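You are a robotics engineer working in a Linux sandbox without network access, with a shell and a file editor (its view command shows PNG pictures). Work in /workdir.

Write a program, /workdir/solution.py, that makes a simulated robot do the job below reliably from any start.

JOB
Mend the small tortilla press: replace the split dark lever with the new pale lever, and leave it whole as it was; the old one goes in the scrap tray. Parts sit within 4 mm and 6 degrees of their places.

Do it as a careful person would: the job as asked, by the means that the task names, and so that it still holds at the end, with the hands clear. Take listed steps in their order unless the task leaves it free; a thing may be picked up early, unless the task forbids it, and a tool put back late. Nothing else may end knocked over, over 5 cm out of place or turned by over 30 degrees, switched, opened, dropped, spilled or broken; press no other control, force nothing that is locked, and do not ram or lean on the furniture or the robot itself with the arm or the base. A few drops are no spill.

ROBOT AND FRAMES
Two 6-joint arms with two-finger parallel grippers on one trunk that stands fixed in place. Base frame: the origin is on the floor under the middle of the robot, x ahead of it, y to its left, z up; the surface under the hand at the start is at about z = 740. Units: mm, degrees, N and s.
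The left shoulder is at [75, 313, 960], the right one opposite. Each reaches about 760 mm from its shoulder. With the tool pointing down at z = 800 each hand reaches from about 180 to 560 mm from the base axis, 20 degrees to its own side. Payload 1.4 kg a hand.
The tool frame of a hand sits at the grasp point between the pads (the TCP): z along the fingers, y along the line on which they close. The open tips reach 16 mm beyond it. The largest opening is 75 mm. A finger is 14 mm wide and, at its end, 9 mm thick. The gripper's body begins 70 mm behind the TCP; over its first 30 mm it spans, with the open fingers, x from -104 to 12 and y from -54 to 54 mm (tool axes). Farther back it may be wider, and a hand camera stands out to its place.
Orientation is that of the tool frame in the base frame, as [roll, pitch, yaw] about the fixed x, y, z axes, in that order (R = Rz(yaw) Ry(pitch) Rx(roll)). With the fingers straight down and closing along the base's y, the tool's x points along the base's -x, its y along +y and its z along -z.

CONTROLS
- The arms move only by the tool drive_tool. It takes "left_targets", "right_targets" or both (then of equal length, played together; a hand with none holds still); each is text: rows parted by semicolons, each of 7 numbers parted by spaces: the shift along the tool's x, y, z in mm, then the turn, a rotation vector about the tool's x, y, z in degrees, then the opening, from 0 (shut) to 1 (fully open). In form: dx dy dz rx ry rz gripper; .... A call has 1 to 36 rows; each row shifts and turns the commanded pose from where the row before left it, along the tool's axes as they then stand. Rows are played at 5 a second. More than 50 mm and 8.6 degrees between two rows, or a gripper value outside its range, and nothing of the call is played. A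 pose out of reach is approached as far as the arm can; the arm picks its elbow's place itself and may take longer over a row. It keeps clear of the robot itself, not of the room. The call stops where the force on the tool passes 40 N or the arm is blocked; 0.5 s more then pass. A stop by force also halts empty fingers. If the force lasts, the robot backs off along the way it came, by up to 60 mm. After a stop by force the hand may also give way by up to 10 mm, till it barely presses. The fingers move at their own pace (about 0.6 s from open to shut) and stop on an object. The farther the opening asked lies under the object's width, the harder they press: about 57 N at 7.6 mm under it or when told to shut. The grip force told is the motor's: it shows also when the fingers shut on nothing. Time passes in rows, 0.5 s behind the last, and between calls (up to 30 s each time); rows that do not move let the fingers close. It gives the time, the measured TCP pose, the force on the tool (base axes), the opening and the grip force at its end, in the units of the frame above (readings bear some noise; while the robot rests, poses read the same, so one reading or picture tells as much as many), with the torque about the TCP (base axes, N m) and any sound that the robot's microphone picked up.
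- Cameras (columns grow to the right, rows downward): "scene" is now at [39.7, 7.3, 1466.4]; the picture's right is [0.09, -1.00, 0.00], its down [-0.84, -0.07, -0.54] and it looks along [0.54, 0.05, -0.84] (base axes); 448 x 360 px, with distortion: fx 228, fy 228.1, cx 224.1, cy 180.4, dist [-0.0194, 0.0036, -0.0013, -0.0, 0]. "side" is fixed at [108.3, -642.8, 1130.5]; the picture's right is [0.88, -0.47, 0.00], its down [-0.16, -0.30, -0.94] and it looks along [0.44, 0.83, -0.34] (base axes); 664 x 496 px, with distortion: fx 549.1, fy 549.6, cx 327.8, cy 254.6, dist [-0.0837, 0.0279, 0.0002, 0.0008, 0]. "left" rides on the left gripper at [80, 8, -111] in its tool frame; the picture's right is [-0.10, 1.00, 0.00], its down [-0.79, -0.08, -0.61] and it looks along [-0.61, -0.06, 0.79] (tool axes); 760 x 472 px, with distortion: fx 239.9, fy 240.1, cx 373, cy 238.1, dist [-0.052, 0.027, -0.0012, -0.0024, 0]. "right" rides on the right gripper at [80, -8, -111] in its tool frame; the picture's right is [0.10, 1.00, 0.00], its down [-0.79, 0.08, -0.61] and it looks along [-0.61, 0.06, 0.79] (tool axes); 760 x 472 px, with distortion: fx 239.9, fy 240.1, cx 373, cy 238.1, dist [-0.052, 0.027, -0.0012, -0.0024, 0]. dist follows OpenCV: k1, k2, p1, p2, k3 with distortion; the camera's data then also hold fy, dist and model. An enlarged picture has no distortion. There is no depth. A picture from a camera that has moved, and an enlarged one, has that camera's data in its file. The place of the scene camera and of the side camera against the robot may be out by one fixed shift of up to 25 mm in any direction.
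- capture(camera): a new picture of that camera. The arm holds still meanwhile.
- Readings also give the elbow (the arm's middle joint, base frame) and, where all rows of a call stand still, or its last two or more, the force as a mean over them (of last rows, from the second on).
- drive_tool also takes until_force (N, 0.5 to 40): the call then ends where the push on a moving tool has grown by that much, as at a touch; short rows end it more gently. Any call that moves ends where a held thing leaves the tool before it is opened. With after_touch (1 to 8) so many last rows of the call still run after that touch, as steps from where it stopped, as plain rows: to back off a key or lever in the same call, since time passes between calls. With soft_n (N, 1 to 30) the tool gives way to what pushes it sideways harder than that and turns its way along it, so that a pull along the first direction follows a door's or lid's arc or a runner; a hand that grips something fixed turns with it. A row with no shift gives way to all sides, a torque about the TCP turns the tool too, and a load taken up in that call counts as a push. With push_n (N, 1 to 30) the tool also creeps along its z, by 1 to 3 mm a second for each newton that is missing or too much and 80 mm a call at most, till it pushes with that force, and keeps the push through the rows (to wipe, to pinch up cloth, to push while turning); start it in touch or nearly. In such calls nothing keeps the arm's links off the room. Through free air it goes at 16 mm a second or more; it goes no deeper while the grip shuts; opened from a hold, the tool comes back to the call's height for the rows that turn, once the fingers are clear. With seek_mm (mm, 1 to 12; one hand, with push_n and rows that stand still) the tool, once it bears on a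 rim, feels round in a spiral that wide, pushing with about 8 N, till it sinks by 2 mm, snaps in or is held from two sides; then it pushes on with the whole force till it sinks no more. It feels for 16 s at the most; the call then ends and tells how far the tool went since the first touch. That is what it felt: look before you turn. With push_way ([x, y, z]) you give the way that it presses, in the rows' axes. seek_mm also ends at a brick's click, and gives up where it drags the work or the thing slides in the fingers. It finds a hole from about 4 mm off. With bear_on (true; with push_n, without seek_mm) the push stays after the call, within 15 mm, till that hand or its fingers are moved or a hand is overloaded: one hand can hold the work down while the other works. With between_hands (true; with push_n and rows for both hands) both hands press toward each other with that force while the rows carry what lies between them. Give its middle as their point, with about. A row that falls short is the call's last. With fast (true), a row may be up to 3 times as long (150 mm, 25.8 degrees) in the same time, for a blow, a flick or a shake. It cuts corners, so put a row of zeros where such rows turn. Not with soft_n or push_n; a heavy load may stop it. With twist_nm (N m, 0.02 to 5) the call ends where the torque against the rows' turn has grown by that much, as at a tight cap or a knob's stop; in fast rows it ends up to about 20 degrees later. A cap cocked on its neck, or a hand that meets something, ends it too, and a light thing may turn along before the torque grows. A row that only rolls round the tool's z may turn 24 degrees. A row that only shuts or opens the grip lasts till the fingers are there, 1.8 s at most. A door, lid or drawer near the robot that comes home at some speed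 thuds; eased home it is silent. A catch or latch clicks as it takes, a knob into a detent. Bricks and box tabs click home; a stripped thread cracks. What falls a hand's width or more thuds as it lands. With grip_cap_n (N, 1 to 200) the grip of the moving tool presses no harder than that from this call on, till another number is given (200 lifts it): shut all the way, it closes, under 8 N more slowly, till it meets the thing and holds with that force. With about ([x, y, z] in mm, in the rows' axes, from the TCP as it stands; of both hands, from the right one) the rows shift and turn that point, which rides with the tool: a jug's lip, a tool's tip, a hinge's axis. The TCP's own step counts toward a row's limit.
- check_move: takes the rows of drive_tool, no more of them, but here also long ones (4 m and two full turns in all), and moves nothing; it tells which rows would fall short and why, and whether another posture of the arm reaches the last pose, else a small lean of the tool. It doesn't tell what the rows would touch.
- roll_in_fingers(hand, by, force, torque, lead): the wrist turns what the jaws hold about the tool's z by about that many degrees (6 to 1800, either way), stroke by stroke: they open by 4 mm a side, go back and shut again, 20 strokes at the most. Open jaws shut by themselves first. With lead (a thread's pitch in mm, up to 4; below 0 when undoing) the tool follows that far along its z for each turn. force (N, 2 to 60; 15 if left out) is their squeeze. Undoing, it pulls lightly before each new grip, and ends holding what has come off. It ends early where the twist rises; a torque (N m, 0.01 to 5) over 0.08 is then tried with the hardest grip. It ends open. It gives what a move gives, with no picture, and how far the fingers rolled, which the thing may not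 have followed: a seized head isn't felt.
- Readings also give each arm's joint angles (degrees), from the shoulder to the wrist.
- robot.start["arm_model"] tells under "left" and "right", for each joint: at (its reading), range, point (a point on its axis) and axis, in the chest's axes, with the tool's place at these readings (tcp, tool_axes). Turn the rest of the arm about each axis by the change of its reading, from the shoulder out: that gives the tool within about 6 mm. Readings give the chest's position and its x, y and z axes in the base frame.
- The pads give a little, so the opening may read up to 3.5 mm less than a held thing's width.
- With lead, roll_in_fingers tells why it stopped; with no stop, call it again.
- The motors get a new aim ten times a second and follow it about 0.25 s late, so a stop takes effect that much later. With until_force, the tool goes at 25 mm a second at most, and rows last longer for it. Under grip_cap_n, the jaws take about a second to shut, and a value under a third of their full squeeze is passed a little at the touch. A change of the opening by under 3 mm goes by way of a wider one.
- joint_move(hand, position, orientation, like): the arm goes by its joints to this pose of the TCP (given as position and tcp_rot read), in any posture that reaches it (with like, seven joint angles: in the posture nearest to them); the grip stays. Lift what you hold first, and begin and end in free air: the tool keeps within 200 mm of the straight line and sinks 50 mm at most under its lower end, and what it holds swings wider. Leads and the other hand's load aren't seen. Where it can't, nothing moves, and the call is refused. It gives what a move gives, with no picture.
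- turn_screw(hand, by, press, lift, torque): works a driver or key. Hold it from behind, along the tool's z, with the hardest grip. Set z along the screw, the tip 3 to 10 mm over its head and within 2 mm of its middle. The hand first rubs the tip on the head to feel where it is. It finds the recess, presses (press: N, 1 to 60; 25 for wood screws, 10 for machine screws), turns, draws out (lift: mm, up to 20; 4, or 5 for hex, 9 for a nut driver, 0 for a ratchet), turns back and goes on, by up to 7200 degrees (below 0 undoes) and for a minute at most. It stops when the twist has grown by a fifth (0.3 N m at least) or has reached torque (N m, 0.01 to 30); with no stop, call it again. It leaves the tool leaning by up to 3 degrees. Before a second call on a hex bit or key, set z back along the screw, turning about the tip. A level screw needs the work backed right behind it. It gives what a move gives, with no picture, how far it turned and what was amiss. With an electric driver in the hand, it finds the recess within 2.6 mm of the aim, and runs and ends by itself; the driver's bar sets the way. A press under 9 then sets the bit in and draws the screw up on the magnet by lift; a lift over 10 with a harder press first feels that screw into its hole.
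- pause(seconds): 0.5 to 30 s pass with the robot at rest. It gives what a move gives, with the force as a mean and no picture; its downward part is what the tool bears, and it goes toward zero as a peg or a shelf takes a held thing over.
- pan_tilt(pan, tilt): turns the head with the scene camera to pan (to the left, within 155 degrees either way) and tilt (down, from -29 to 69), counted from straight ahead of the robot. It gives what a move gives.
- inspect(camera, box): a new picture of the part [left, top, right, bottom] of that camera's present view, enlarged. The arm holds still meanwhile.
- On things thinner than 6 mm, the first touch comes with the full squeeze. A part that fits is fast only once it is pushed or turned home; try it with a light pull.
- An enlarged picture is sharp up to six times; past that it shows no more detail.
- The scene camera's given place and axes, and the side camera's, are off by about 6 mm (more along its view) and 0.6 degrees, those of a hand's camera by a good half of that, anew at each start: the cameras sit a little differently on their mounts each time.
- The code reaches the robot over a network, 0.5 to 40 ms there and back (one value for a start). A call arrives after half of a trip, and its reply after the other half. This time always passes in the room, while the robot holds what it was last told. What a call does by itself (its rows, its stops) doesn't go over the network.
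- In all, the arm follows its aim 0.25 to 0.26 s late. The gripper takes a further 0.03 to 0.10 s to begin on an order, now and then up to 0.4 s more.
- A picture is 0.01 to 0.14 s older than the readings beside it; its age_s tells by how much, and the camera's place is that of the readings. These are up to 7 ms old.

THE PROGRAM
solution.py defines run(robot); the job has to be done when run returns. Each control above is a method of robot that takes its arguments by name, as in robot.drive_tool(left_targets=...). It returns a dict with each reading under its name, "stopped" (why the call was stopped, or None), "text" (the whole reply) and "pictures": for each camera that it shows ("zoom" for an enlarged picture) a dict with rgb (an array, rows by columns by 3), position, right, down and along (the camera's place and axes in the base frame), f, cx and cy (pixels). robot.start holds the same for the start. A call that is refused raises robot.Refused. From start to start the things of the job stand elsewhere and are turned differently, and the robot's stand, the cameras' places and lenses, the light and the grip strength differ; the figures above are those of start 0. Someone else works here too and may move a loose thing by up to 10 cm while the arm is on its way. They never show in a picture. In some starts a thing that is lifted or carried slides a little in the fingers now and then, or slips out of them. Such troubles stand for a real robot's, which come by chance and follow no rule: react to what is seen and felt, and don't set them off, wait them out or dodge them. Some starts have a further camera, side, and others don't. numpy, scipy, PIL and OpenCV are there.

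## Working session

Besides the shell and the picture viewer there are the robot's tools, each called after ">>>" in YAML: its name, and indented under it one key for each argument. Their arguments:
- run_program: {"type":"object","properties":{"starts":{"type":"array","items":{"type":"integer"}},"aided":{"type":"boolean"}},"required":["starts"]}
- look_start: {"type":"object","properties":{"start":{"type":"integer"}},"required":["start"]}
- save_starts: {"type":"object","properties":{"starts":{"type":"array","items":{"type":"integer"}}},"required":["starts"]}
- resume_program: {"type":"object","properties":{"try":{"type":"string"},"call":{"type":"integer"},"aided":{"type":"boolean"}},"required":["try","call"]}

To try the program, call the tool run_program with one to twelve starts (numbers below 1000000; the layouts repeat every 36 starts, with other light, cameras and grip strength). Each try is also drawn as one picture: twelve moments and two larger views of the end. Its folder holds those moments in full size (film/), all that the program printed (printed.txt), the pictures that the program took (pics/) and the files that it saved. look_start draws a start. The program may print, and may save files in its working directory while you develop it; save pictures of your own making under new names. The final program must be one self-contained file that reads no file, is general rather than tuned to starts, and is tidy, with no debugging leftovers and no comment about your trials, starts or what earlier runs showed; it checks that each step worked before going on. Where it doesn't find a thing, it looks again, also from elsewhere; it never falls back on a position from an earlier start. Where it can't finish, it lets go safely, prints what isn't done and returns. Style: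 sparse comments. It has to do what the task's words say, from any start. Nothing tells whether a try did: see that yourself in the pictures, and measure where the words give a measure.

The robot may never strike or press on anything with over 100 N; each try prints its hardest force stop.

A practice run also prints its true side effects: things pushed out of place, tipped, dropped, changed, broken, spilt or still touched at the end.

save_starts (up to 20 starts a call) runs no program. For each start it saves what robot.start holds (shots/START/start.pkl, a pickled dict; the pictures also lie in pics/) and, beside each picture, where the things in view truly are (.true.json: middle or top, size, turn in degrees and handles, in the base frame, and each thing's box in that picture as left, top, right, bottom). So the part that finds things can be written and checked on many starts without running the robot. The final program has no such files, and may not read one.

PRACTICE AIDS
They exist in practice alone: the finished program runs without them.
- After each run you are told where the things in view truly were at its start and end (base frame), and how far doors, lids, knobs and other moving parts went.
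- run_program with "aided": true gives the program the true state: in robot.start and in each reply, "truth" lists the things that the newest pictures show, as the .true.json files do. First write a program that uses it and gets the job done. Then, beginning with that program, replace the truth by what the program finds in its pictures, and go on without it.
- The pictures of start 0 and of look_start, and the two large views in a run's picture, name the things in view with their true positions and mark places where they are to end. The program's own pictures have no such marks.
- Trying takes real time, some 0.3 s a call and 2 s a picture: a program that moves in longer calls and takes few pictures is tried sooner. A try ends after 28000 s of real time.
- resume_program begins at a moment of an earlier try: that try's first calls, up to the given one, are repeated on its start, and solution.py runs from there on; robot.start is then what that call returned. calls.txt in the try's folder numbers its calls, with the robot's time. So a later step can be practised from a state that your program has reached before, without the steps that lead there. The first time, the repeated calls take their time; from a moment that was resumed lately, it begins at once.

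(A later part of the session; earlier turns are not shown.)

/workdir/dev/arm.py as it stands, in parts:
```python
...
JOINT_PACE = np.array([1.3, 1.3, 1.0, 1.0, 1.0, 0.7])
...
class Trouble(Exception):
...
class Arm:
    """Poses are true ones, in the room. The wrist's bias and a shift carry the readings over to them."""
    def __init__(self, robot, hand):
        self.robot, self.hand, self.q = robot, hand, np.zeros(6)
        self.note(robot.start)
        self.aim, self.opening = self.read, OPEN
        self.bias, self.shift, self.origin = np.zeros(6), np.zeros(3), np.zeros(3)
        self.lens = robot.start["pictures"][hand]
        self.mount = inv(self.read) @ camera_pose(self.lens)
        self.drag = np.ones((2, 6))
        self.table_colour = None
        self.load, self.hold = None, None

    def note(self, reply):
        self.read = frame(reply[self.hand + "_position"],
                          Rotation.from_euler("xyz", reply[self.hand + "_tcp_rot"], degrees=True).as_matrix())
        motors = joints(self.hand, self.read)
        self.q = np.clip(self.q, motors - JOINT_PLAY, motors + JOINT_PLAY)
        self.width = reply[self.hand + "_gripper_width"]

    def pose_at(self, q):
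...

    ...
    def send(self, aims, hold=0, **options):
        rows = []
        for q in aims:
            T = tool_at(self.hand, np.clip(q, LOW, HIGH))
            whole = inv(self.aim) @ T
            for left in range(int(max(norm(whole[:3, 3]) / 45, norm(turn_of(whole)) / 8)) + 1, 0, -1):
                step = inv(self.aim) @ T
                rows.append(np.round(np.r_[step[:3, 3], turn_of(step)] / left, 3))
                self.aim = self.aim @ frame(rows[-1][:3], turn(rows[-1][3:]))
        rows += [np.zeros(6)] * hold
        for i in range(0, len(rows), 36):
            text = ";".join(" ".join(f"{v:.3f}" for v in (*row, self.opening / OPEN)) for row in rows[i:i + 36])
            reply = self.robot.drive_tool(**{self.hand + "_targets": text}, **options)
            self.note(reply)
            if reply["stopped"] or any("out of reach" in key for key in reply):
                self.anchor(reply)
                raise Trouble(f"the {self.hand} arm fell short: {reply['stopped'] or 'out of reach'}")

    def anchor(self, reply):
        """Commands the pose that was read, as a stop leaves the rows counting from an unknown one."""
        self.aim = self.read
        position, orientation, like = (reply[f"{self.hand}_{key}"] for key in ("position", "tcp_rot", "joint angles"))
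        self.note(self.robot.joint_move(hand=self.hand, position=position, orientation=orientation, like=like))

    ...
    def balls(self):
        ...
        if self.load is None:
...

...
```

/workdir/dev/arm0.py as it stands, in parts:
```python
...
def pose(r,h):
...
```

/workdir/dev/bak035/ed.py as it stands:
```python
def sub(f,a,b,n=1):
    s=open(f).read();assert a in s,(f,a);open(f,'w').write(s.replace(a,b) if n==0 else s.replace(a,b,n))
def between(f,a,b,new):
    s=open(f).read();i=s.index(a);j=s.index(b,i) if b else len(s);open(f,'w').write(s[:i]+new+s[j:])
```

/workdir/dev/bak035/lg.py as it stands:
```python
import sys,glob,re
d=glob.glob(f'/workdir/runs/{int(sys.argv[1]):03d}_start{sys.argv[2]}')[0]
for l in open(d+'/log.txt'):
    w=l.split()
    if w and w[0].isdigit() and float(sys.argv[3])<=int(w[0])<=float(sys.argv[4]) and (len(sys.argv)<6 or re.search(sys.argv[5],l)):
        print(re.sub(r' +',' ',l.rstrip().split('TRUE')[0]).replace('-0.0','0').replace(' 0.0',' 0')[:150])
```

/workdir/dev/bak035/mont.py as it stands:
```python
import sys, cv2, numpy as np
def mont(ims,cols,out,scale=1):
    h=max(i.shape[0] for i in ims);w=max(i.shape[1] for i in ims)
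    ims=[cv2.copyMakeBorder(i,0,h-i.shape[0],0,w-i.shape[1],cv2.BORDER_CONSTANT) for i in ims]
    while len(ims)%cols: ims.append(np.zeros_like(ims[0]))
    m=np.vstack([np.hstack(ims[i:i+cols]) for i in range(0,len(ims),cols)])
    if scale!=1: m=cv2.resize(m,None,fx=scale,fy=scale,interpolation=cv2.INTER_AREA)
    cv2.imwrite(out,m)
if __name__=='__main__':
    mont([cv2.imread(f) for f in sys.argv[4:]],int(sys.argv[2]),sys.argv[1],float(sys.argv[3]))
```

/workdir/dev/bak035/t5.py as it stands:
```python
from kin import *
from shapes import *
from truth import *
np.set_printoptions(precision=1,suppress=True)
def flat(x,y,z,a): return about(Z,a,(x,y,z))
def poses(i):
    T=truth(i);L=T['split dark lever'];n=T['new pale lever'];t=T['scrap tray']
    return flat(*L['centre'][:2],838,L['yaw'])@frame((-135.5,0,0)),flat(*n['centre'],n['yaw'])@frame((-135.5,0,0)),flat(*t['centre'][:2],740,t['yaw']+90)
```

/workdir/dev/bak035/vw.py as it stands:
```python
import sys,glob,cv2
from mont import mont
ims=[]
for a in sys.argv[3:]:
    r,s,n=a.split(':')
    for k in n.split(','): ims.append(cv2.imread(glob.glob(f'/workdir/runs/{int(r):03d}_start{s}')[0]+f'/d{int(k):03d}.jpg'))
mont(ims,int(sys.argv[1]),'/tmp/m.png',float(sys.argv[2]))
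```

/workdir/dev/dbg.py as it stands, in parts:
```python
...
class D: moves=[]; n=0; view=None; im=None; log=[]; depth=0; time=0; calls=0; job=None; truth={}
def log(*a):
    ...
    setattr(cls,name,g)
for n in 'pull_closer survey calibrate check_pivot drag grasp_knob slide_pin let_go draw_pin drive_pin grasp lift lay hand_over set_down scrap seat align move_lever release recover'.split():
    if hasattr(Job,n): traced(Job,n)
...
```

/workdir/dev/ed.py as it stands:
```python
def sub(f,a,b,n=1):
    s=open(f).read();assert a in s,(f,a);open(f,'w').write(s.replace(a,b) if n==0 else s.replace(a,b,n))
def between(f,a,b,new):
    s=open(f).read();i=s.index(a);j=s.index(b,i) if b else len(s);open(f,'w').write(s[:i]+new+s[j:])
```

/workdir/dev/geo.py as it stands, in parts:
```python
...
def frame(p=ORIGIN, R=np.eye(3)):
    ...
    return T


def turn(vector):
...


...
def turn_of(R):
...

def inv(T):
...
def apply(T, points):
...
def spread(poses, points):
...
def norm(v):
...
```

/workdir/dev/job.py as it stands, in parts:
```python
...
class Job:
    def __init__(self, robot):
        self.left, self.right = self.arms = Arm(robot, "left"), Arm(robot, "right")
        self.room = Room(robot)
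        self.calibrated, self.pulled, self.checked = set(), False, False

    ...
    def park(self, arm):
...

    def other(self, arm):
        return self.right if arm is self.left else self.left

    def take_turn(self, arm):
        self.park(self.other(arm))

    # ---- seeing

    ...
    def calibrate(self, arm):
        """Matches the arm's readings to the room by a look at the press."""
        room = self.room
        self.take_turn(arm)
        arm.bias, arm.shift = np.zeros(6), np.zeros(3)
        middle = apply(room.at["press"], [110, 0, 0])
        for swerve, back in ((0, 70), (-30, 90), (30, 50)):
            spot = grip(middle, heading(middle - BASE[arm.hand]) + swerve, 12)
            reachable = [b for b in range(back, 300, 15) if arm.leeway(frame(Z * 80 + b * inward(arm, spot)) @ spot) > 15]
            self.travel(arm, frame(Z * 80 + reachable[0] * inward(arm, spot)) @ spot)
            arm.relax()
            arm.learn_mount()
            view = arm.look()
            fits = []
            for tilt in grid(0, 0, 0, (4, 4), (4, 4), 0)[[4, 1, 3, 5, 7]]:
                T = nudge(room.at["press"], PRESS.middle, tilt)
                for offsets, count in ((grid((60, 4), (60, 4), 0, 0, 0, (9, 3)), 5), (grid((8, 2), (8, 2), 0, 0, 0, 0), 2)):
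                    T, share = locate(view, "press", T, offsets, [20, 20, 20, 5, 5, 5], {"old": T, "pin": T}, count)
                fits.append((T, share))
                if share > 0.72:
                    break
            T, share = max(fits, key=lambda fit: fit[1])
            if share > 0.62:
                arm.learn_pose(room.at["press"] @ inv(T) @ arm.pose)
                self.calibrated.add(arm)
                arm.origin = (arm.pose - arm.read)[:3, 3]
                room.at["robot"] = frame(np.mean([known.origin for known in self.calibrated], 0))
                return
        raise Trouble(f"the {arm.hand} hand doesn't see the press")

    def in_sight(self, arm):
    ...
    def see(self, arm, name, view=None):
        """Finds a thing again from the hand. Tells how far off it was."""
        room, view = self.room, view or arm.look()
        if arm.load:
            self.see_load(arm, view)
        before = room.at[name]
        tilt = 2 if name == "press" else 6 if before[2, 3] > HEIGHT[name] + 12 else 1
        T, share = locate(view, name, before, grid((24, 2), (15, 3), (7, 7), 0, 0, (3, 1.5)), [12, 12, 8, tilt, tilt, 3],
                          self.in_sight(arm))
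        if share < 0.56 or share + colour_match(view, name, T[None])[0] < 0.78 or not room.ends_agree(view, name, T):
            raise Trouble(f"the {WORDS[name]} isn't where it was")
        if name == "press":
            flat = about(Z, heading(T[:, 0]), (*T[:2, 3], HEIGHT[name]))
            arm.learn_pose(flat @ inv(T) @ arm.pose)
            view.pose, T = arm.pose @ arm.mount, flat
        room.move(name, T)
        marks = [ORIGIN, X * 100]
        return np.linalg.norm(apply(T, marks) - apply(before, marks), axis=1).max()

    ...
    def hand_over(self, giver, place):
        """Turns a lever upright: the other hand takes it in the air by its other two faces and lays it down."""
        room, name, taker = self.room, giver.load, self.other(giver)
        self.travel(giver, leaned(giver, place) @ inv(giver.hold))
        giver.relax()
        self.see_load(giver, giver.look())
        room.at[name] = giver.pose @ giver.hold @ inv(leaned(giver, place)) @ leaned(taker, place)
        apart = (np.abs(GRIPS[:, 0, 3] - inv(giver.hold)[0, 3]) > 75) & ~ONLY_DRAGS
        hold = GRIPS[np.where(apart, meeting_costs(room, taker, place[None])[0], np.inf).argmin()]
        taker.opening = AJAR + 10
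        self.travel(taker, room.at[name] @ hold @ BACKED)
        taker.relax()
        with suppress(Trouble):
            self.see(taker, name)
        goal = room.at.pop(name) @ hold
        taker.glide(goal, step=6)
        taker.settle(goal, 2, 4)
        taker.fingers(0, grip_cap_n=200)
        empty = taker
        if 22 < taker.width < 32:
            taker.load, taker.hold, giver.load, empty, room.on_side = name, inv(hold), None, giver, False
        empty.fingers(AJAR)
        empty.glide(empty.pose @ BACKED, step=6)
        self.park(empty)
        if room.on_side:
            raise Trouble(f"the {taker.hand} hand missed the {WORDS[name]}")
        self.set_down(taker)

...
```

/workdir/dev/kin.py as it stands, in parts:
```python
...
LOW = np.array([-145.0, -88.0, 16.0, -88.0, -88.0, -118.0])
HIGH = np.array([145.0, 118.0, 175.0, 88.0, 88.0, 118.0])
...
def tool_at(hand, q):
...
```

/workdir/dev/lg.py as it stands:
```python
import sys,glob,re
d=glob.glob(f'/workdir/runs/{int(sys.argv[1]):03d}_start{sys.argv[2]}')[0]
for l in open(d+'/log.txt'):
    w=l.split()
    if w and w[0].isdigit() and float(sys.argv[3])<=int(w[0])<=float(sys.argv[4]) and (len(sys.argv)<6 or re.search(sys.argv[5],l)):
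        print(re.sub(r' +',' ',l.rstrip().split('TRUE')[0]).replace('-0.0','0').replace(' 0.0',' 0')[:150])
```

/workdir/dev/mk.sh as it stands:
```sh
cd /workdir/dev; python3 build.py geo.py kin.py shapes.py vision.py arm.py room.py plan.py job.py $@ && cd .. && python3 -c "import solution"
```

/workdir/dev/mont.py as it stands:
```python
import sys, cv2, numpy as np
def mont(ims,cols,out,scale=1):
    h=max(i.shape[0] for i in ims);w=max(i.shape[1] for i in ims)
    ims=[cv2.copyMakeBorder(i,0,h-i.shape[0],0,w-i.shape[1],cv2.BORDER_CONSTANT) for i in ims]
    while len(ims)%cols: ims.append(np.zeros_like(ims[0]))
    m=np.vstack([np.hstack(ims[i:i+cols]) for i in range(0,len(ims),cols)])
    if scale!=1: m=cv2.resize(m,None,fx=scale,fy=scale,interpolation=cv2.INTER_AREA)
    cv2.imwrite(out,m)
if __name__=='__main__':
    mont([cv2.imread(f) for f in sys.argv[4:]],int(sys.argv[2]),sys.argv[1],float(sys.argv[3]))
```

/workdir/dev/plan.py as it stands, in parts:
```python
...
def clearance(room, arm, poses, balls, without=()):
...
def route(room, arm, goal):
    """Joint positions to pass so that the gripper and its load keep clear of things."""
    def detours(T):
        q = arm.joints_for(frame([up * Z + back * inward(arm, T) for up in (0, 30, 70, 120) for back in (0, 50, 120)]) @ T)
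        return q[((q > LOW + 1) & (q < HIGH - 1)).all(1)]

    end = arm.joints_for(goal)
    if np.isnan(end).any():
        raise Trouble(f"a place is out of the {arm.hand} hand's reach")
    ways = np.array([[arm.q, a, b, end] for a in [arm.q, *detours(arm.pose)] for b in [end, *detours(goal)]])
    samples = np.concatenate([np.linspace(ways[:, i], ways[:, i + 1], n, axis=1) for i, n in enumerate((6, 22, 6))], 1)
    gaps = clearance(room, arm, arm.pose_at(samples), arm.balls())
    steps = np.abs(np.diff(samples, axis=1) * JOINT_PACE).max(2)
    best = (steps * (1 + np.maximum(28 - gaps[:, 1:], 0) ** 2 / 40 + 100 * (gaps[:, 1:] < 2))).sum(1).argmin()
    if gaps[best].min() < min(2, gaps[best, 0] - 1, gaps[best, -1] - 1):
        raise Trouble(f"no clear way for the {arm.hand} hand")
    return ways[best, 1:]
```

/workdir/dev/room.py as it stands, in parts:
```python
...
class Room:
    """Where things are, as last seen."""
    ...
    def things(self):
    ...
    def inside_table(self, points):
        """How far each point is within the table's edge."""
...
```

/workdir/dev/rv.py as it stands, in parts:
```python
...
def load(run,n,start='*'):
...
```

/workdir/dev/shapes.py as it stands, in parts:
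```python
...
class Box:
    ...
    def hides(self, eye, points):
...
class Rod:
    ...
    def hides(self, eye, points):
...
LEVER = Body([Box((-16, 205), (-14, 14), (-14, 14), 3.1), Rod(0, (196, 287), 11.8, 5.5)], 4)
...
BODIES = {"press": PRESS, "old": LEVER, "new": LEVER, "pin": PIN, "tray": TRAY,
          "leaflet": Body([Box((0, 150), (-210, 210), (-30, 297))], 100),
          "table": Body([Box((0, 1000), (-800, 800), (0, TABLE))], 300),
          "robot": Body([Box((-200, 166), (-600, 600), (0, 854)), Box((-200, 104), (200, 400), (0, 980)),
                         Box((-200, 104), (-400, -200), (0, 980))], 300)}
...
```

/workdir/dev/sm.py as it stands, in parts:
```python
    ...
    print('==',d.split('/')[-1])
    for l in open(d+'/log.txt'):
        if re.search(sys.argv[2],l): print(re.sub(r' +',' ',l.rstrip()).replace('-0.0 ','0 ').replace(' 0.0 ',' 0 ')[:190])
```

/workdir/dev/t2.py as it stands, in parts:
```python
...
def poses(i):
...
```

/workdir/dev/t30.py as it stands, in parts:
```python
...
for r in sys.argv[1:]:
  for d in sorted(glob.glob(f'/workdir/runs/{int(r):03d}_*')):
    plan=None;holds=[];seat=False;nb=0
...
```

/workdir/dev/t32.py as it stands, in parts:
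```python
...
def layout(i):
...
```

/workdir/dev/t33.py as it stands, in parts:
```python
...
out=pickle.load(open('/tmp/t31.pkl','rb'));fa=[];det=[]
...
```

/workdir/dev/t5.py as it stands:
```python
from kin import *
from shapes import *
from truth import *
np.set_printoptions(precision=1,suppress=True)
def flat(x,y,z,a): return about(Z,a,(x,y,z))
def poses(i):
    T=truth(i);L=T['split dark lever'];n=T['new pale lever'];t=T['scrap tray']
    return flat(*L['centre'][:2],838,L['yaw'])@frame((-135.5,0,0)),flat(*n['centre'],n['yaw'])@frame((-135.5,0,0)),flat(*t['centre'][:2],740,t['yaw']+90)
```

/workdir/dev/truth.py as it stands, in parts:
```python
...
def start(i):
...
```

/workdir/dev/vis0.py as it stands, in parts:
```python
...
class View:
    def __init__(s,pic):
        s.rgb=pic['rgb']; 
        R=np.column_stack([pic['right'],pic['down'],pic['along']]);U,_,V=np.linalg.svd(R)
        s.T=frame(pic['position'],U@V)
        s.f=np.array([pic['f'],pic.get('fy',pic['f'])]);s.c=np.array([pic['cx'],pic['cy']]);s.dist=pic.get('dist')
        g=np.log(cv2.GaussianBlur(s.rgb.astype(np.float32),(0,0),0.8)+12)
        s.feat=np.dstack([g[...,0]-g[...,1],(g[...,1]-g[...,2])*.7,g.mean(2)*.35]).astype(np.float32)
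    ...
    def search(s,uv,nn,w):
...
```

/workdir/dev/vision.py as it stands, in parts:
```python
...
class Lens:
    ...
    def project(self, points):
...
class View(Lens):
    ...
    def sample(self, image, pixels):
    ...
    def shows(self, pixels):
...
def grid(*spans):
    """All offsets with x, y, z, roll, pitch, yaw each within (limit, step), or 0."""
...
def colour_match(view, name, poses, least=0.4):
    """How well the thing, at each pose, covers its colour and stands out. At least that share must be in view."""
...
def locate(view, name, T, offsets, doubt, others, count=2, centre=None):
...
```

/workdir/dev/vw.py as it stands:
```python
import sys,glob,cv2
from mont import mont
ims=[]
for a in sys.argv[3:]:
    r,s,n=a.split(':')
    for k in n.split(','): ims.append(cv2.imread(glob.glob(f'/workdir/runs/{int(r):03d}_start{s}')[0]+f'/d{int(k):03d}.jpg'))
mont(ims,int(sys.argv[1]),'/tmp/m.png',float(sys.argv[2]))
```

View /tmp/m.png

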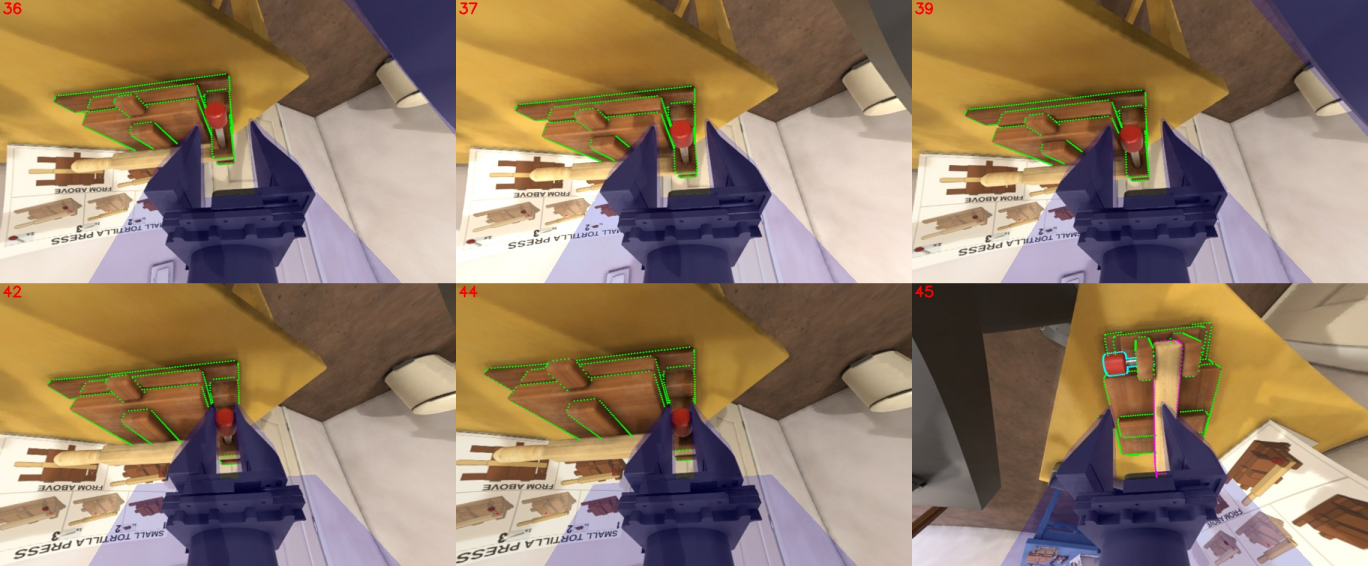

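```bash
cd /workdir/dev; cat > t34.py <<'E'
import pickle,numpy as np,glob,sys
from kin import *
np.set_printoptions(precision=2,suppress=True,linewidth=200)
for d in sorted(sum([glob.glob(f'../runs/{int(r):03d}_*') for r in sys.argv[1:]],[])):
    M=pickle.load(open(d+'/moves.pkl','rb'));o=d[8:]
    for h in ('left','right'):
        R=np.array([m['q1']-m['q0'] for m in M if m['hand']==h and len(m['aims'])==1 and m['goal'] is None and m['hold']==0])
        up=[[] for _ in range(6)];dn=[[] for _ in range(6)]
        for m in M:
            if m['hand']==h and len(m['aims'])==2:
                for j in range(6):
                    dq=m['q1'][j]-m['q0'][j];lag=m['aims'][-1][j]-m['q1'][j]
                    if dq>0.15: up[j].append(lag)
                    if dq<-0.15: dn[j].append(lag)
        if h=='left': o+=' relax rms %s'%np.sqrt((R**2).mean(0))+' band '+' '.join('%.1f/%.1f'%(np.median(dn[j] or [np.nan]),np.median(up[j] or [np.nan])) for j in range(6))+' n%d'%sum(len(m['aims'])==2 for m in M if m['hand']==h)
    print(o)
E
python3 t34.py 28 36
```

```text
028_start15 relax rms [0.   0.02 0.07 0.09 0.03 0.01] band -0.8/nan -2.0/1.4 -0.8/1.2 -1.8/0.8 -1.3/1.0 -1.2/0.7 n41
028_start23 relax rms [0.01 0.02 0.06 0.06 0.04 0.02] band -0.6/0.8 -2.0/1.3 -1.0/1.3 -2.2/1.0 -1.7/0.9 -0.8/0.9 n46
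028_start25 relax rms [0.02 0.03 0.06 0.1  0.03 0.02] band nan/0.7 -1.8/1.4 -1.5/nan -1.6/0.9 -1.3/0.9 -1.1/1.4 n31
028_start28 relax rms [0.   0.01 0.03 0.07 0.   0.02] band nan/0.7 nan/1.2 -1.1/-0.1 -0.8/0.7 -1.2/1.1 -1.0/0.8 n25
028_start30 relax rms [0.01 0.01 0.03 0.07 0.02 0.02] band nan/0.8 -1.8/1.0 -1.7/-0.1 -1.7/1.1 -1.8/1.0 -0.9/0.8 n39
028_start31 relax rms [0.52 0.34 1.07 0.67 0.23 0.96] band -0.0/2.4 0.2/3.5 -3.7/-1.0 1.4/2.9 -2.2/0.9 0.3/3.3 n204
028_start32 relax rms [0.63 0.08 0.43 0.38 0.96 1.  ] band 0.7/1.9 -1.4/1.3 -2.9/-0.4 -0.1/2.5 -3.0/-0.9 0.9/2.5 n709
028_start33 relax rms [0.01 0.03 0.06 0.1  0.01 0.03] band -0.9/1.2 -1.4/1.1 -1.3/0.5 -2.2/1.1 -1.3/0.9 -0.9/1.0 n26
028_start35 relax rms [0.   0.04 0.1  0.09 0.03 0.05] band -0.8/0.2 -0.5/1.1 -0.8/-0.2 -1.9/0.1 -0.9/1.4 -1.1/0.7 n59
028_start6 relax rms [0.04 0.02 0.09 0.1  0.03 0.02] band nan/nan -2.0/0.8 -1.5/-0.2 0.2/1.4 -1.0/nan -1.0/0.9 n24
036_start72 relax rms [0.01 0.02 0.03 0.09 0.02 0.01] band -0.8/0.8 -1.9/1.1 -1.9/0.3 -0.9/1.4 -0.9/0.7 -1.0/0.9 n29
036_start73 relax rms [0.   0.02 0.06 0.12 0.01 0.04] band nan/0.6 nan/nan -1.2/-0.1 -1.4/0.7 -1.5/1.0 -0.7/0.5 n47
036_start74 relax rms [0.03 0.01 0.03 0.09 0.02 0.02] band nan/nan nan/nan 0.1/1.8 -1.7/1.3 -1.6/0.8 -0.6/0.6 n25
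036_start75 relax rms [0.01 0.02 0.04 0.06 0.04 0.01] band -0.9/nan 0.2/nan -1.4/1.4 0.5/1.5 -1.0/1.0 nan/1.1 n26
036_start76 relax rms [0.02 0.01 0.04 0.07 0.01 0.02] band -0.5/0.5 -2.1/1.1 -1.6/-0.2 -1.4/0.9 -1.3/1.0 -0.7/0.8 n32
036_start77 relax rms [0.01 0.06 0.11 0.1  0.02 0.03] band nan/1.0 -1.8/1.2 -0.3/1.4 -1.9/1.1 -1.5/1.0 -0.5/1.2 n45
036_start78 relax rms [0.   0.02 0.08 0.07 0.02 0.02] band nan/0.6 -1.5/1.4 -1.1/-0.1 0.1/1.2 -1.3/1.1 -1.0/0.7 n29
036_start79 relax rms [0.   0.01 0.03 0.06 0.02 0.04] band nan/0.7 nan/1.3 -1.1/-0.2 -2.3/0.6 -1.4/1.0 -0.5/0.7 n31
036_start80 relax rms [0.06 0.04 0.08 0.12 0.07 0.04] band -0.7/-0.0 -1.4/1.3 nan/nan -3.1/-0.1 -0.3/2.4 -0.4/1.7 n57
036_start81 relax rms [0.01 0.05 0.11 0.1  0.02 0.02] band -0.7/0.8 -0.7/1.4 -0.8/1.3 -1.7/1.0 -1.2/0.7 -0.8/0.8 n35
036_start82 relax rms [0.01 0.03 0.18 0.1  0.01 0.01] band nan/1.1 -2.3/1.5 -1.2/0.3 -1.5/0.8 -1.1/0.9 -0.3/1.1 n35
036_start83 relax rms [0.05 0.07 0.56 0.18 0.01 0.05] band -0.3/1.2 -1.2/-0.1 -2.6/-0.6 -0.3/2.0 -1.6/0.7 -1.3/0.3 n87
```

```bash
cd /workdir/dev; python3 - <<'E'
from ed import *
sub('arm.py','''                self.anchor(reply)
''','''                self.anchor(reply)
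                self.other.anchor(reply)
''')
sub('arm.py','''        """Commands the pose that was read, as a stop leaves the rows counting from an unknown one."""
''','''        """Commands the pose that was read, as a stop leaves both arms' rows counting from an unknown one."""
        self.note(reply)
''')
sub('arm.py','''        self.table_colour = None
        self.load, self.hold = None, None
''','''        self.other = self.table_colour = self.load = self.hold = None
''')
sub('job.py','''    def other(self, arm):
        return self.right if arm is self.left else self.left

    def take_turn(self, arm):
        self.park(self.other(arm))

''','')
sub('job.py','''        self.room = Room(robot)
''','''        self.left.other, self.right.other = self.right, self.left
        self.room = Room(robot)
''')
s=open('job.py').read().replace('self.take_turn(arm)','self.park(arm.other)').replace('self.other(giver)','giver.other');open('job.py','w').write(s)
E
python3 vw.py 3 0.6 36:74:1,16,17,18,19,20
```

```text
(no output)
```

View /tmp/m.png

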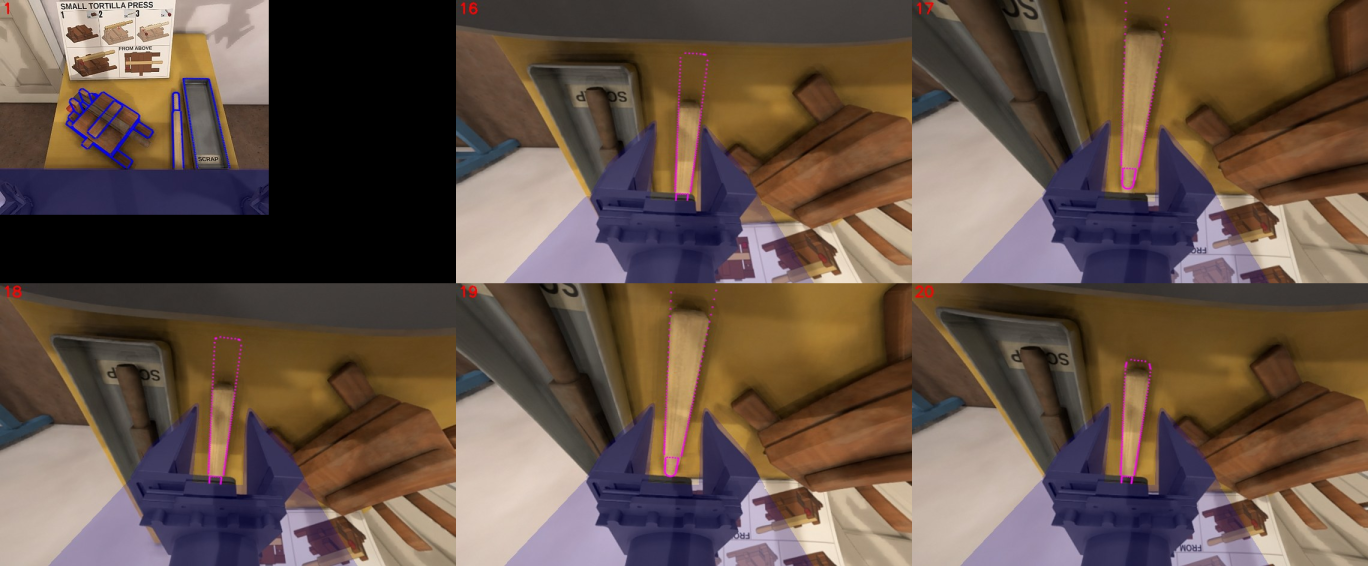

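```bash
cd /workdir/dev; cat rv.py t33.py; cat > t35.py <<'E'
from rv import *
import glob,re,sys
from multiprocessing import Pool
def one(d):
    run=int(d.split('/')[-1][:3]);s=d.split('start')[1];out=[];n=0;last=''
    for l in open(d+'/log.txt'):
        w=l.split()
        if len(w)>2 and w[2] in('grasp','lift','lay','seat','survey','check_pivot','scrap'): last=w[2]
        m=re.search(r'#(\d+) (new|old) q(\S+) c(\S+) d (\S+) (\S+)',l)
        if m and last=='grasp':
            v,dd=load(run,int(m[1]),s)
            if dd['name']!=m[2]: continue
            T0=dd['T'];r=[]
            for g in (grid((24,2),(15,3),(7,7),0,0,(3,1.5)),grid((72,3),(15,3),(7,7),0,0,(3,1.5))):
                T,q=locate(v,m[2],T0,g,[12,12,8,1,1,3],dd['others'],3 if len(r) else 2);r.append(((inv(T0)@T)[:3,3].round(1),round(q,2),round(colour_match(v,m[2],T[None])[0],2)))
            n+=1
            if norm(r[0][0]-r[1][0])>2.5: out.append(f'{run}:{s}:{m[1]} {m[2]} {r}')
    return n,out
if __name__=='__main__':
    R=Pool(2).map(one,sorted(sum([glob.glob(f'/workdir/runs/{int(r):03d}_*') for r in sys.argv[1:]],[])))
    print(sum(n for n,_ in R));[print(o.replace('array','').replace('np.float64','').replace('np.float32','')) for _,x in R for o in x]
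E
time OMP_NUM_THREADS=1 python3 t35.py 28 34 35 36
```

```text
from job import *
import pickle
from mont import mont
from t5 import poses
np.set_printoptions(precision=1, suppress=True, linewidth=200)
def load(run,n,start='*'):
    import glob
    d=pickle.load(open(glob.glob(f'/workdir/runs/{run:03d}_start{start}')[0]+f'/d{n:03d}.pkl','rb'))
    p=dict(rgb=cv2.imdecode(d['png'],1),f=d['f'],fy=d['fy'],cx=d['cx'],cy=d['cy'],dist=d['dist'])
    tc=d['tc'][2] if d['pose'][2,3]>1300 else table_colour(p)
    v=View(p,d['pose'],tc);v.hidden=np.unpackbits(d['hidden'])[:v.hidden.size].reshape(v.hidden.shape)*np.uint8(255)
    return v,d
def draw(v,items,k=1,box=None):
    im=cv2.resize(v.rgb[:,:,::-1],None,fx=k,fy=k,interpolation=cv2.INTER_CUBIC)
    for name,T,c,*o in items:
        for u in v.project(v.contour(name,T,o[0] if o else {})[0]): cv2.circle(im,tuple(np.round(((u+.5)*k-.5)*8).astype(int)),8,c,-1,cv2.LINE_AA,3)
    return im if box is None else im[box[1]*k:box[3]*k,box[0]*k:box[2]*k]
def s6(T): return np.r_[T[:3,3],turn_of(T)]
from t32 import *
out=pickle.load(open('/tmp/t31.pkl','rb'));fa=[];det=[]
for c,name,res in out:
    v,d=load(c[0],c[2],c[1]);m=layout(int(c[1])).room
    R,q=locate(v,name,d['T'],grid((24, 2), (15, 3), (7, 7), 0, 0, (3, 1.5)),[12,12,8,1,1,3],d['others'])
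    if not m.ends_agree(v,name,R): fa.append(c)
    else: det.append([not m.ends_agree(v,name,R@frame(X*s)) for s in (-90,-50,-25,25,50,90)])
print(fa,np.mean(det,0)*100)
128
28:15:15 old [(([  1.1, -19.9,  -8.2]), (0.29), (0.09)), (([-23.8, -16.3,  -6.4]), (0.22), (0.6))]
28:25:16 new [(([-0.8, -4.7,  2.8]), (0.84), (0.53)), (([ 2.1, -4.8,  2.9]), (0.93), (0.55))]
28:28:15 old [(([-5.1, -4. , -4.5]), (0.77), (0.42)), (([-1.1, -2.7,  5. ]), (0.71), (0.5))]
28:31:15 old [(([-9.8, -6.9, -5.8]), (0.82), (0.72)), (([-9.1, -6.8, -3.4]), (0.84), (0.73))]
28:33:15 old [(([-8.5, -1.8, -6.5]), (0.79), (0.52)), (([-6.9, -2. , -3. ]), (0.8), (0.53))]
34:41:4 new [(([-25.9, -15. ,   1.1]), (0.56), (0.74)), (([-30. , -14.8,   1. ]), (0.57), (0.74))]
34:41:7 new [(([-2. , -0.7, -1.9]), (0.87), (0.58)), (([21.1, -0.7, -2.3]), (0.62), (0.95))]
34:48:5 new [(([ 4.6, -2.5,  0.6]), (0.98), (0.59)), (([-8.3, -2.6,  0.2]), (0.82), (0.75))]
34:48:11 new [(([5.7, 2.1, 8.6]), (0.8), (0.8)), (([ 6.8,  1.9, 12.9]), (0.84), (0.84))]
35:36:4 new [(([ 0.8, -3.5, -1.5]), (0.98), (0.43)), (([-11. ,  -3.7,  -2.2]), (0.81), (0.78))]
35:36:5 new [(([-0.8, -1.2, -0.3]), (0.99), (0.42)), (([-18. ,  -1.1,  -0.8]), (0.83), (0.77))]
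35:48:5 new [(([ 0.9, -1.7, -0.7]), (0.99), (0.42)), (([-15.4,  -1.2,   1. ]), (0.8), (0.83))]
36:74:16 new [(([-25.4,  10.1,   2.6]), (0.61), (0.52)), (([42.4, 13.9,  2.3]), (0.9), (0.84))]
36:74:18 new [(([-2.6, -0.6,  0.3]), (0.62), (0.56)), (([43.3, -0.5,  0.2]), (0.93), (0.88))]
36:74:20 new [(([20.5, -0.2,  0.1]), (0.7), (0.7)), (([31. , -0.2, -1. ]), (0.84), (0.87))]
36:77:16 old [(([ 0.1, -0.5,  2.2]), (0.69), (0.31)), (([10. , -0.5,  2.3]), (0.85), (0.44))]
36:80:25 new [(([ 3.2,  3.1, -6. ]), (0.71), (0.54)), (([ 5.4,  2.3, -0.8]), (0.74), (0.54))]
36:83:20 new [(([-2.3, -3.1, -1. ]), (0.81), (0.59)), (([-5.1, -3.1, -0.6]), (0.87), (0.59))]
real	4m21.451s
user	1m57.796s
sys	4m49.707s
```

```bash
cd /workdir/dev; python3 lg.py 28 15 120 185 | grep -v -E "fingers|hunt (press|tray)|(press|tray) q" | cut -c1-130; python3 vw.py 3 0.6 28:15:13,14,15,16 36:77:16 28:28:15
```

```text
 121 61 settle 1.2 [0.2 0.8 0.6] F [-1.1, 0, -0.4]
 122 62 lift left
 124 64 #13 old q0.92 c0.51 d -0.1 0.7 0.4 0 0.4 -0.3
 124 64 hold [120. -0.1 7.9] pitch 23.1 w 27.3 on press 0.7 -2.1 35.4 -0.9 0.2 -0.1
 124 64 lay left
 135 67 #14 old q0.90 c0.39 d -0.2 0.2 0.7 0 0.3 0
 135 67 hold [120. -0.2 7.7] pitch 22.8 w 27.3 on press 312.8 -142.4 -46.2 0.1 -1.3 -168.0
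 138 69 settle 2.5 [ 1.5 -1.7 -0.7] F [0.5, -0.3, -0.7]
 138 69 release left
 138 69 let_go left
 142 72 move_lever old
 142 72 plan right x 120.0 tw 0 p 24 from [309. 40.8 754. ] 80 to [ 372.7 -204.4 758. ] 0 goal
 142 72 grasp right old
 157 76 #15 old q0.29 c0.09 d 1.1 -19.8 -8.2 0 0.1 1.5
 157 76 !! grasp Trouble("the dark lever isn't where it was")
 157 76 recover
 159 78 let_go right
 162 80 survey
 170 82 hunt old [347.7 110. 754. ] 76.0 [([350.0, 115.0, 754.0], 76.0)]
 170 82 hunt new [494.5 -56.1 754. ] 4.9 [([498.0, -51.0, 754.0], 5.0)]
 170 82 check_pivot
 185 86 #17 pin q0.77 c0.44 d 0 0 0 0 0 0.1
 185 86 fork out 57.2 
 185 86 move_lever old
 185 86 plan right x 120.0 tw 0 p 24 from [315.2 -20.3 754. ] 76 to [ 372.7 -204.5 758. ] 0 goal
 185 86 grasp right old
```

View /tmp/m.png

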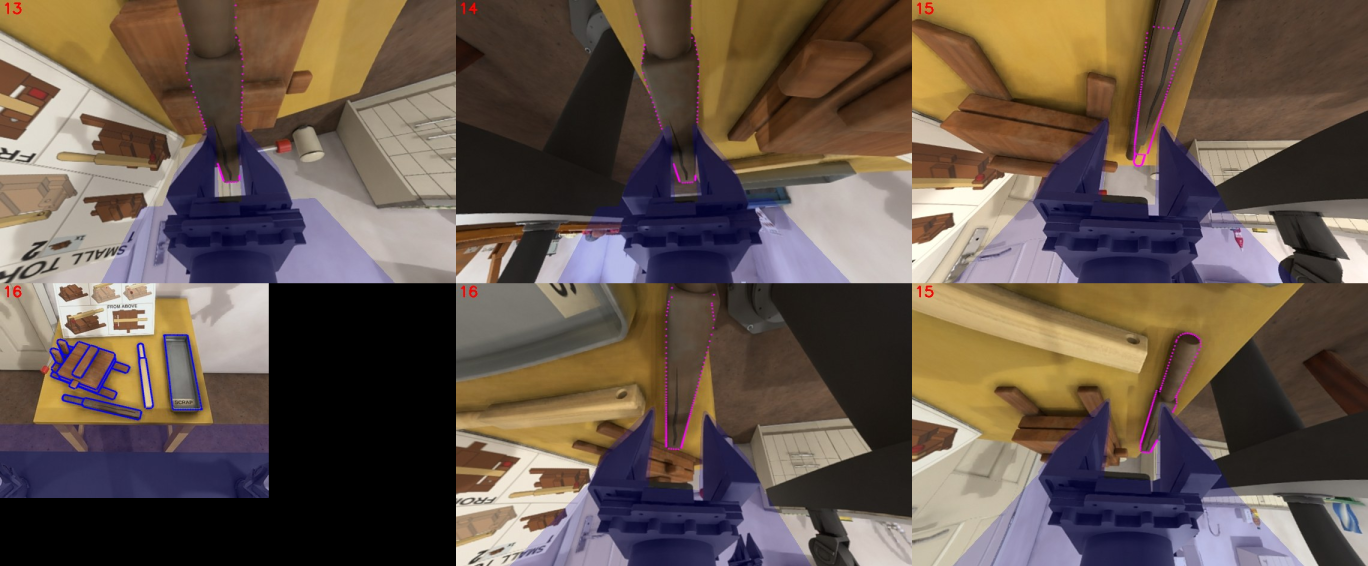

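```bash
cd /workdir/dev; python3 - <<'E'
from ed import *
between('vision.py','def colour_match(','def locate(','''def colour_match(view, name, poses, least=0.4):
    """How well the thing, at each pose, covers its colour and stands out. At least that share must be in view."""
    body, means = BODIES[name], []
    for points in (body.inside, *body.around):
        pixels = view.project(spread(poses, points))
        seen = view.shows(pixels)
        if means and body is LEVER and len(poses) < 9:
            seen &= ~np.array([body.hides(apply(inv(T), view.pose[:3, 3]), points) for T in poses])
        means.append((view.sample(view.odds[name], pixels) * seen).sum(1) / np.maximum(seen.sum(1), least * len(points)))
    return means[0] - 0.4 * np.mean(means[1:], 0) - 0.3 * np.max(means[1:], 0)


''')
E
export MALLOC_TRIM_THRESHOLD_=2000000000 MALLOC_MMAP_THRESHOLD_=2000000000; time OMP_NUM_THREADS=1 python3 t35.py 28 34 35 36
```

```text
128
28:15:15 old [(([  1.1, -19.9,  -8.2]), (0.29), (0.09)), (([-23.8, -16.3,  -6.4]), (0.22), (0.6))]
28:25:16 new [(([-0.8, -4.7,  2.8]), (0.84), (0.9)), (([ 2.1, -4.8,  2.9]), (0.93), (0.91))]
28:28:15 old [(([-5.1, -4. , -4.5]), (0.77), (0.7)), (([-1.1, -2.7,  5. ]), (0.71), (0.78))]
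28:31:15 old [(([-9.8, -6.9, -5.8]), (0.82), (0.74)), (([-9.1, -6.8, -3.4]), (0.84), (0.74))]
28:33:15 old [(([-8.5, -1.8, -6.5]), (0.79), (0.85)), (([-6.9, -2. , -3. ]), (0.8), (0.84))]
34:41:4 new [(([-25.9, -15. ,   1.1]), (0.56), (0.75)), (([-30. , -14.8,   1. ]), (0.57), (0.74))]
34:48:11 new [(([5.7, 2.1, 8.6]), (0.8), (0.8)), (([ 6.8,  1.9, 12.9]), (0.84), (0.84))]
36:74:16 new [(([-25.4,  10.1,   2.6]), (0.61), (0.52)), (([42.4, 13.9,  2.3]), (0.9), (0.84))]
36:74:18 new [(([-2.6, -0.6,  0.3]), (0.62), (0.56)), (([43.3, -0.5,  0.2]), (0.93), (0.88))]
36:74:20 new [(([20.5, -0.2,  0.1]), (0.7), (0.7)), (([31. , -0.2, -1. ]), (0.84), (0.87))]
36:77:16 old [(([ 0.1, -0.5,  2.2]), (0.69), (0.6)), (([10. , -0.5,  2.3]), (0.85), (0.73))]
36:80:25 new [(([ 3.2,  3.1, -6. ]), (0.71), (0.93)), (([ 5.4,  2.3, -0.8]), (0.74), (0.92))]
36:83:20 new [(([-2.3, -3.1, -1. ]), (0.81), (0.97)), (([-5.1, -3.1, -0.6]), (0.87), (0.96))]
real	1m4.225s
user	1m48.444s
sys	0m11.820s
```

```bash
cd /workdir/dev; python3 - <<'E'
from ed import *
sub('job.py','''        T, share = locate(view, name, before, grid((24, 2), (15, 3), (7, 7), 0, 0, (3, 1.5)), [12, 12, 8, tilt, tilt, 3],
                          self.in_sight(arm))''','''        offsets = grid((72, 3) if BODIES[name] is LEVER else (24, 2), (15, 3), (7, 7), 0, 0, (3, 1.5))
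        T, share = locate(view, name, before, offsets, [12, 12, 8, tilt, tilt, 3], self.in_sight(arm), 3)''')
E
cat > t36.py <<'E'
from t32 import *
import sys
for d in sorted(sum([glob.glob(f'../runs/{int(r):03d}_*') for r in sys.argv[1:]],[])):
    s=int(d.split('start')[1]);run=int(d[8:11])
    if s%36==30: continue
    j=layout(s%36);m=j.room;M=pickle.load(open(d+'/moves.pkl','rb'));o=d[8:]
    holds=[(int(l.split()[0]),np.array(re.findall(r'-?\d+\.\d*',l.split('hold')[1].split('w')[0]),float)) for l in open(d+'/log.txt') if ' hold [' in l]
    for mv in M:
        if mv['load'] and len(mv['aims'])>14:
            a=j.left if mv['hand']=='left' else j.right
            P=a.pose_at(mv['aims']);h=min(holds,key=lambda x:abs(x[0]-mv['t']))[1]
            c=P[:,:3,3]
            ins=m.inside_table(c);up=c[:,2]-754
            o+=f" |{mv['load']} n{len(c)} in{ins.min():.0f} out{(ins<15).sum()} z{up.max():.0f}"
    print(o)
E
python3 t36.py 28 36 | cut -c1-220
```

```text
028_start15 |old n40 in36 out0 z207 |old n18 in31 out0 z123 |new n26 in139 out0 z164 |new n15 in167 out0 z162 |new n36 in153 out0 z117
028_start23 |old n35 in96 out0 z272 |new n23 in132 out0 z197 |new n15 in161 out0 z128 |new n35 in153 out0 z117
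028_start25 |old n30 in92 out0 z245 |new n17 in114 out0 z192 |new n15 in168 out0 z137 |new n36 in168 out0 z113
028_start28 |old n15 in35 out0 z176 |old n24 in42 out0 z172 |new n17 in88 out0 z193 |new n36 in151 out0 z112
028_start31 |old n23 in75 out0 z209 |old n25 in49 out0 z180 |new n21 in136 out0 z195 |new n21 in145 out0 z197 |new n16 in151 out0 z124 |new n38 in149 out0 z117 |new n38 in143 out0 z112 |new n38 in148 out0 z109
028_start32 |old n30 in52 out0 z217 |new n27 in131 out0 z196 |new n23 in174 out0 z195 |new n37 in173 out0 z111
028_start33 |old n19 in32 out0 z211 |old n24 in9 out2 z171 |new n19 in171 out0 z185 |new n15 in176 out0 z137 |new n36 in179 out0 z108
028_start35 |old n23 in95 out0 z217 |old n20 in93 out0 z187 |new n23 in89 out0 z183 |new n15 in137 out0 z139 |new n35 in130 out0 z101
028_start6 |old n19 in35 out0 z216 |old n20 in16 out0 z179 |new n24 in169 out0 z196 |new n36 in197 out0 z115
036_start72 |old n27 in94 out0 z214 |new n36 in167 out0 z112
036_start73 |old n24 in24 out0 z256 |old n21 in14 out2 z132 |new n15 in202 out0 z130 |new n36 in195 out0 z128
036_start74 |old n23 in95 out0 z212 |old n22 in93 out0 z191 |new n31 in135 out0 z179 |new n15 in151 out0 z127 |new n36 in160 out0 z102
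036_start75 |old n24 in36 out0 z205 |old n23 in22 out0 z141 |new n27 in150 out0 z189 |new n36 in191 out0 z110
036_start76 |old n28 in58 out0 z222 |old n19 in66 out0 z101 |new n23 in128 out0 z186 |new n15 in143 out0 z134 |new n36 in138 out0 z108
036_start77 |old n16 in32 out0 z196 |old n17 in-2 out4 z92 |new n16 in80 out0 z197 |new n15 in192 out0 z136 |new n36 in180 out0 z117
036_start78 |old n20 in22 out0 z206 |old n21 in-0 out4 z183 |new n24 in174 out0 z193 |new n15 in195 out0 z126 |new n36 in197 out0 z113
036_start79 |old n19 in76 out0 z177 |new n22 in149 out0 z193 |new n15 in214 out0 z134 |new n35 in212 out0 z123
036_start80 |old n17 in109 out0 z208 |old n19 in88 out0 z107 |old n16 in104 out0 z108 |new n35 in80 out0 z177 |new n16 in73 out0 z162 |new n15 in126 out0 z130 |new n35 in115 out0 z115
036_start81 |old n19 in27 out0 z215 |old n23 in38 out0 z186 |new n20 in78 out0 z199 |new n15 in215 out0 z137 |new n37 in206 out0 z116
036_start82 |old n24 in43 out0 z209 |old n25 in16 out0 z177 |new n16 in149 out0 z198 |new n15 in152 out0 z141 |new n36 in150 out0 z117
036_start83 |old n18 in56 out0 z170 |old n22 in28 out0 z117 |new n15 in114 out0 z182 |new n16 in168 out0 z118 |new n36 in164 out0 z104
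```

```bash
cd /workdir/dev; python3 - <<'E'
from ed import *
sub('plan.py','''    gaps = clearance(room, arm, arm.pose_at(samples), arm.balls())
    steps = np.abs(np.diff(samples, axis=1) * JOINT_PACE).max(2)
    best = (steps * (1 + np.maximum(28 - gaps[:, 1:], 0) ** 2 / 40 + 100 * (gaps[:, 1:] < 2))).sum(1).argmin()
''','''    poses = arm.pose_at(samples)
    gaps = clearance(room, arm, poses, arm.balls())
    risk = np.maximum(28 - gaps, 0) ** 2 / 40 + 100 * (gaps < 2)
    if arm.load:
        risk += np.maximum(45 - room.inside_table(poses[..., :3, 3]), 0) ** 2 / 500
    best = (np.abs(np.diff(samples, axis=1) * JOINT_PACE).max(2) * (1 + risk[:, 1:])).sum(1).argmin()
''')
sub('plan.py','keep clear of things."""','keep clear of things, and the load over the table."""')
E
cat > e12.py <<'E'
from dbg import *
_send2=Arm.send
D.plan=None
def _send3(self,aims,hold=0,**o):
    if D.plan is None:
        g=np.random.default_rng(int(abs(self.robot.start['left_ft_force'][0]*1e3+self.robot.start['right_position'][1]*1e2+self.lens['f']*1e4))+SEED)
        D.plan=[int(g.integers(1,4)),int(g.integers(9,40))];D.carry=0;D.rows=0;D.was=None
    if self.load and D.was is not self: D.carry+=1;D.rows=0;D.was=self
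    if not self.load and D.was is self: D.was=None
    if self.load and D.plan[0] and D.carry>=D.plan[0] and len(aims)>3:
        k=D.plan[1]-D.rows
        if k<len(aims)-1:
            k=max(k,0);D.plan[0]=0;rows=[]
            for i,q in enumerate(aims[:k+3]):
                T=tool_at(self.hand,np.clip(q,LOW,HIGH));whole=inv(self.aim)@T
                for left in range(int(max(norm(whole[:3,3])/45,norm(turn_of(whole))/8))+1,0,-1):
                    step=inv(self.aim)@T;r=np.round(np.r_[step[:3,3],turn_of(step)]/left,3)
                    self.aim=self.aim@frame(r[:3],turn(r[3:]));rows.append((*r,0.5*(i>=k)))
            for i in range(0,len(rows),36): self.note(self.robot.drive_tool(**{self.hand+'_targets':';'.join(' '.join('%.3f'%v for v in r) for r in rows[i:i+36])}))
            self.opening=37.5
            print('DROP',self.load,D.carry,k+D.rows,self.pose[:3,3].round());log('DROP',self.load,self.pose[:3,3])
            raise Trouble('drop')
        D.rows+=len(aims)
    return _send2(self,aims,hold,**o)
Arm.send=_send3
SEED=0
E
sh mk.sh dbg.py e12.py
```

```text
(no output)
```

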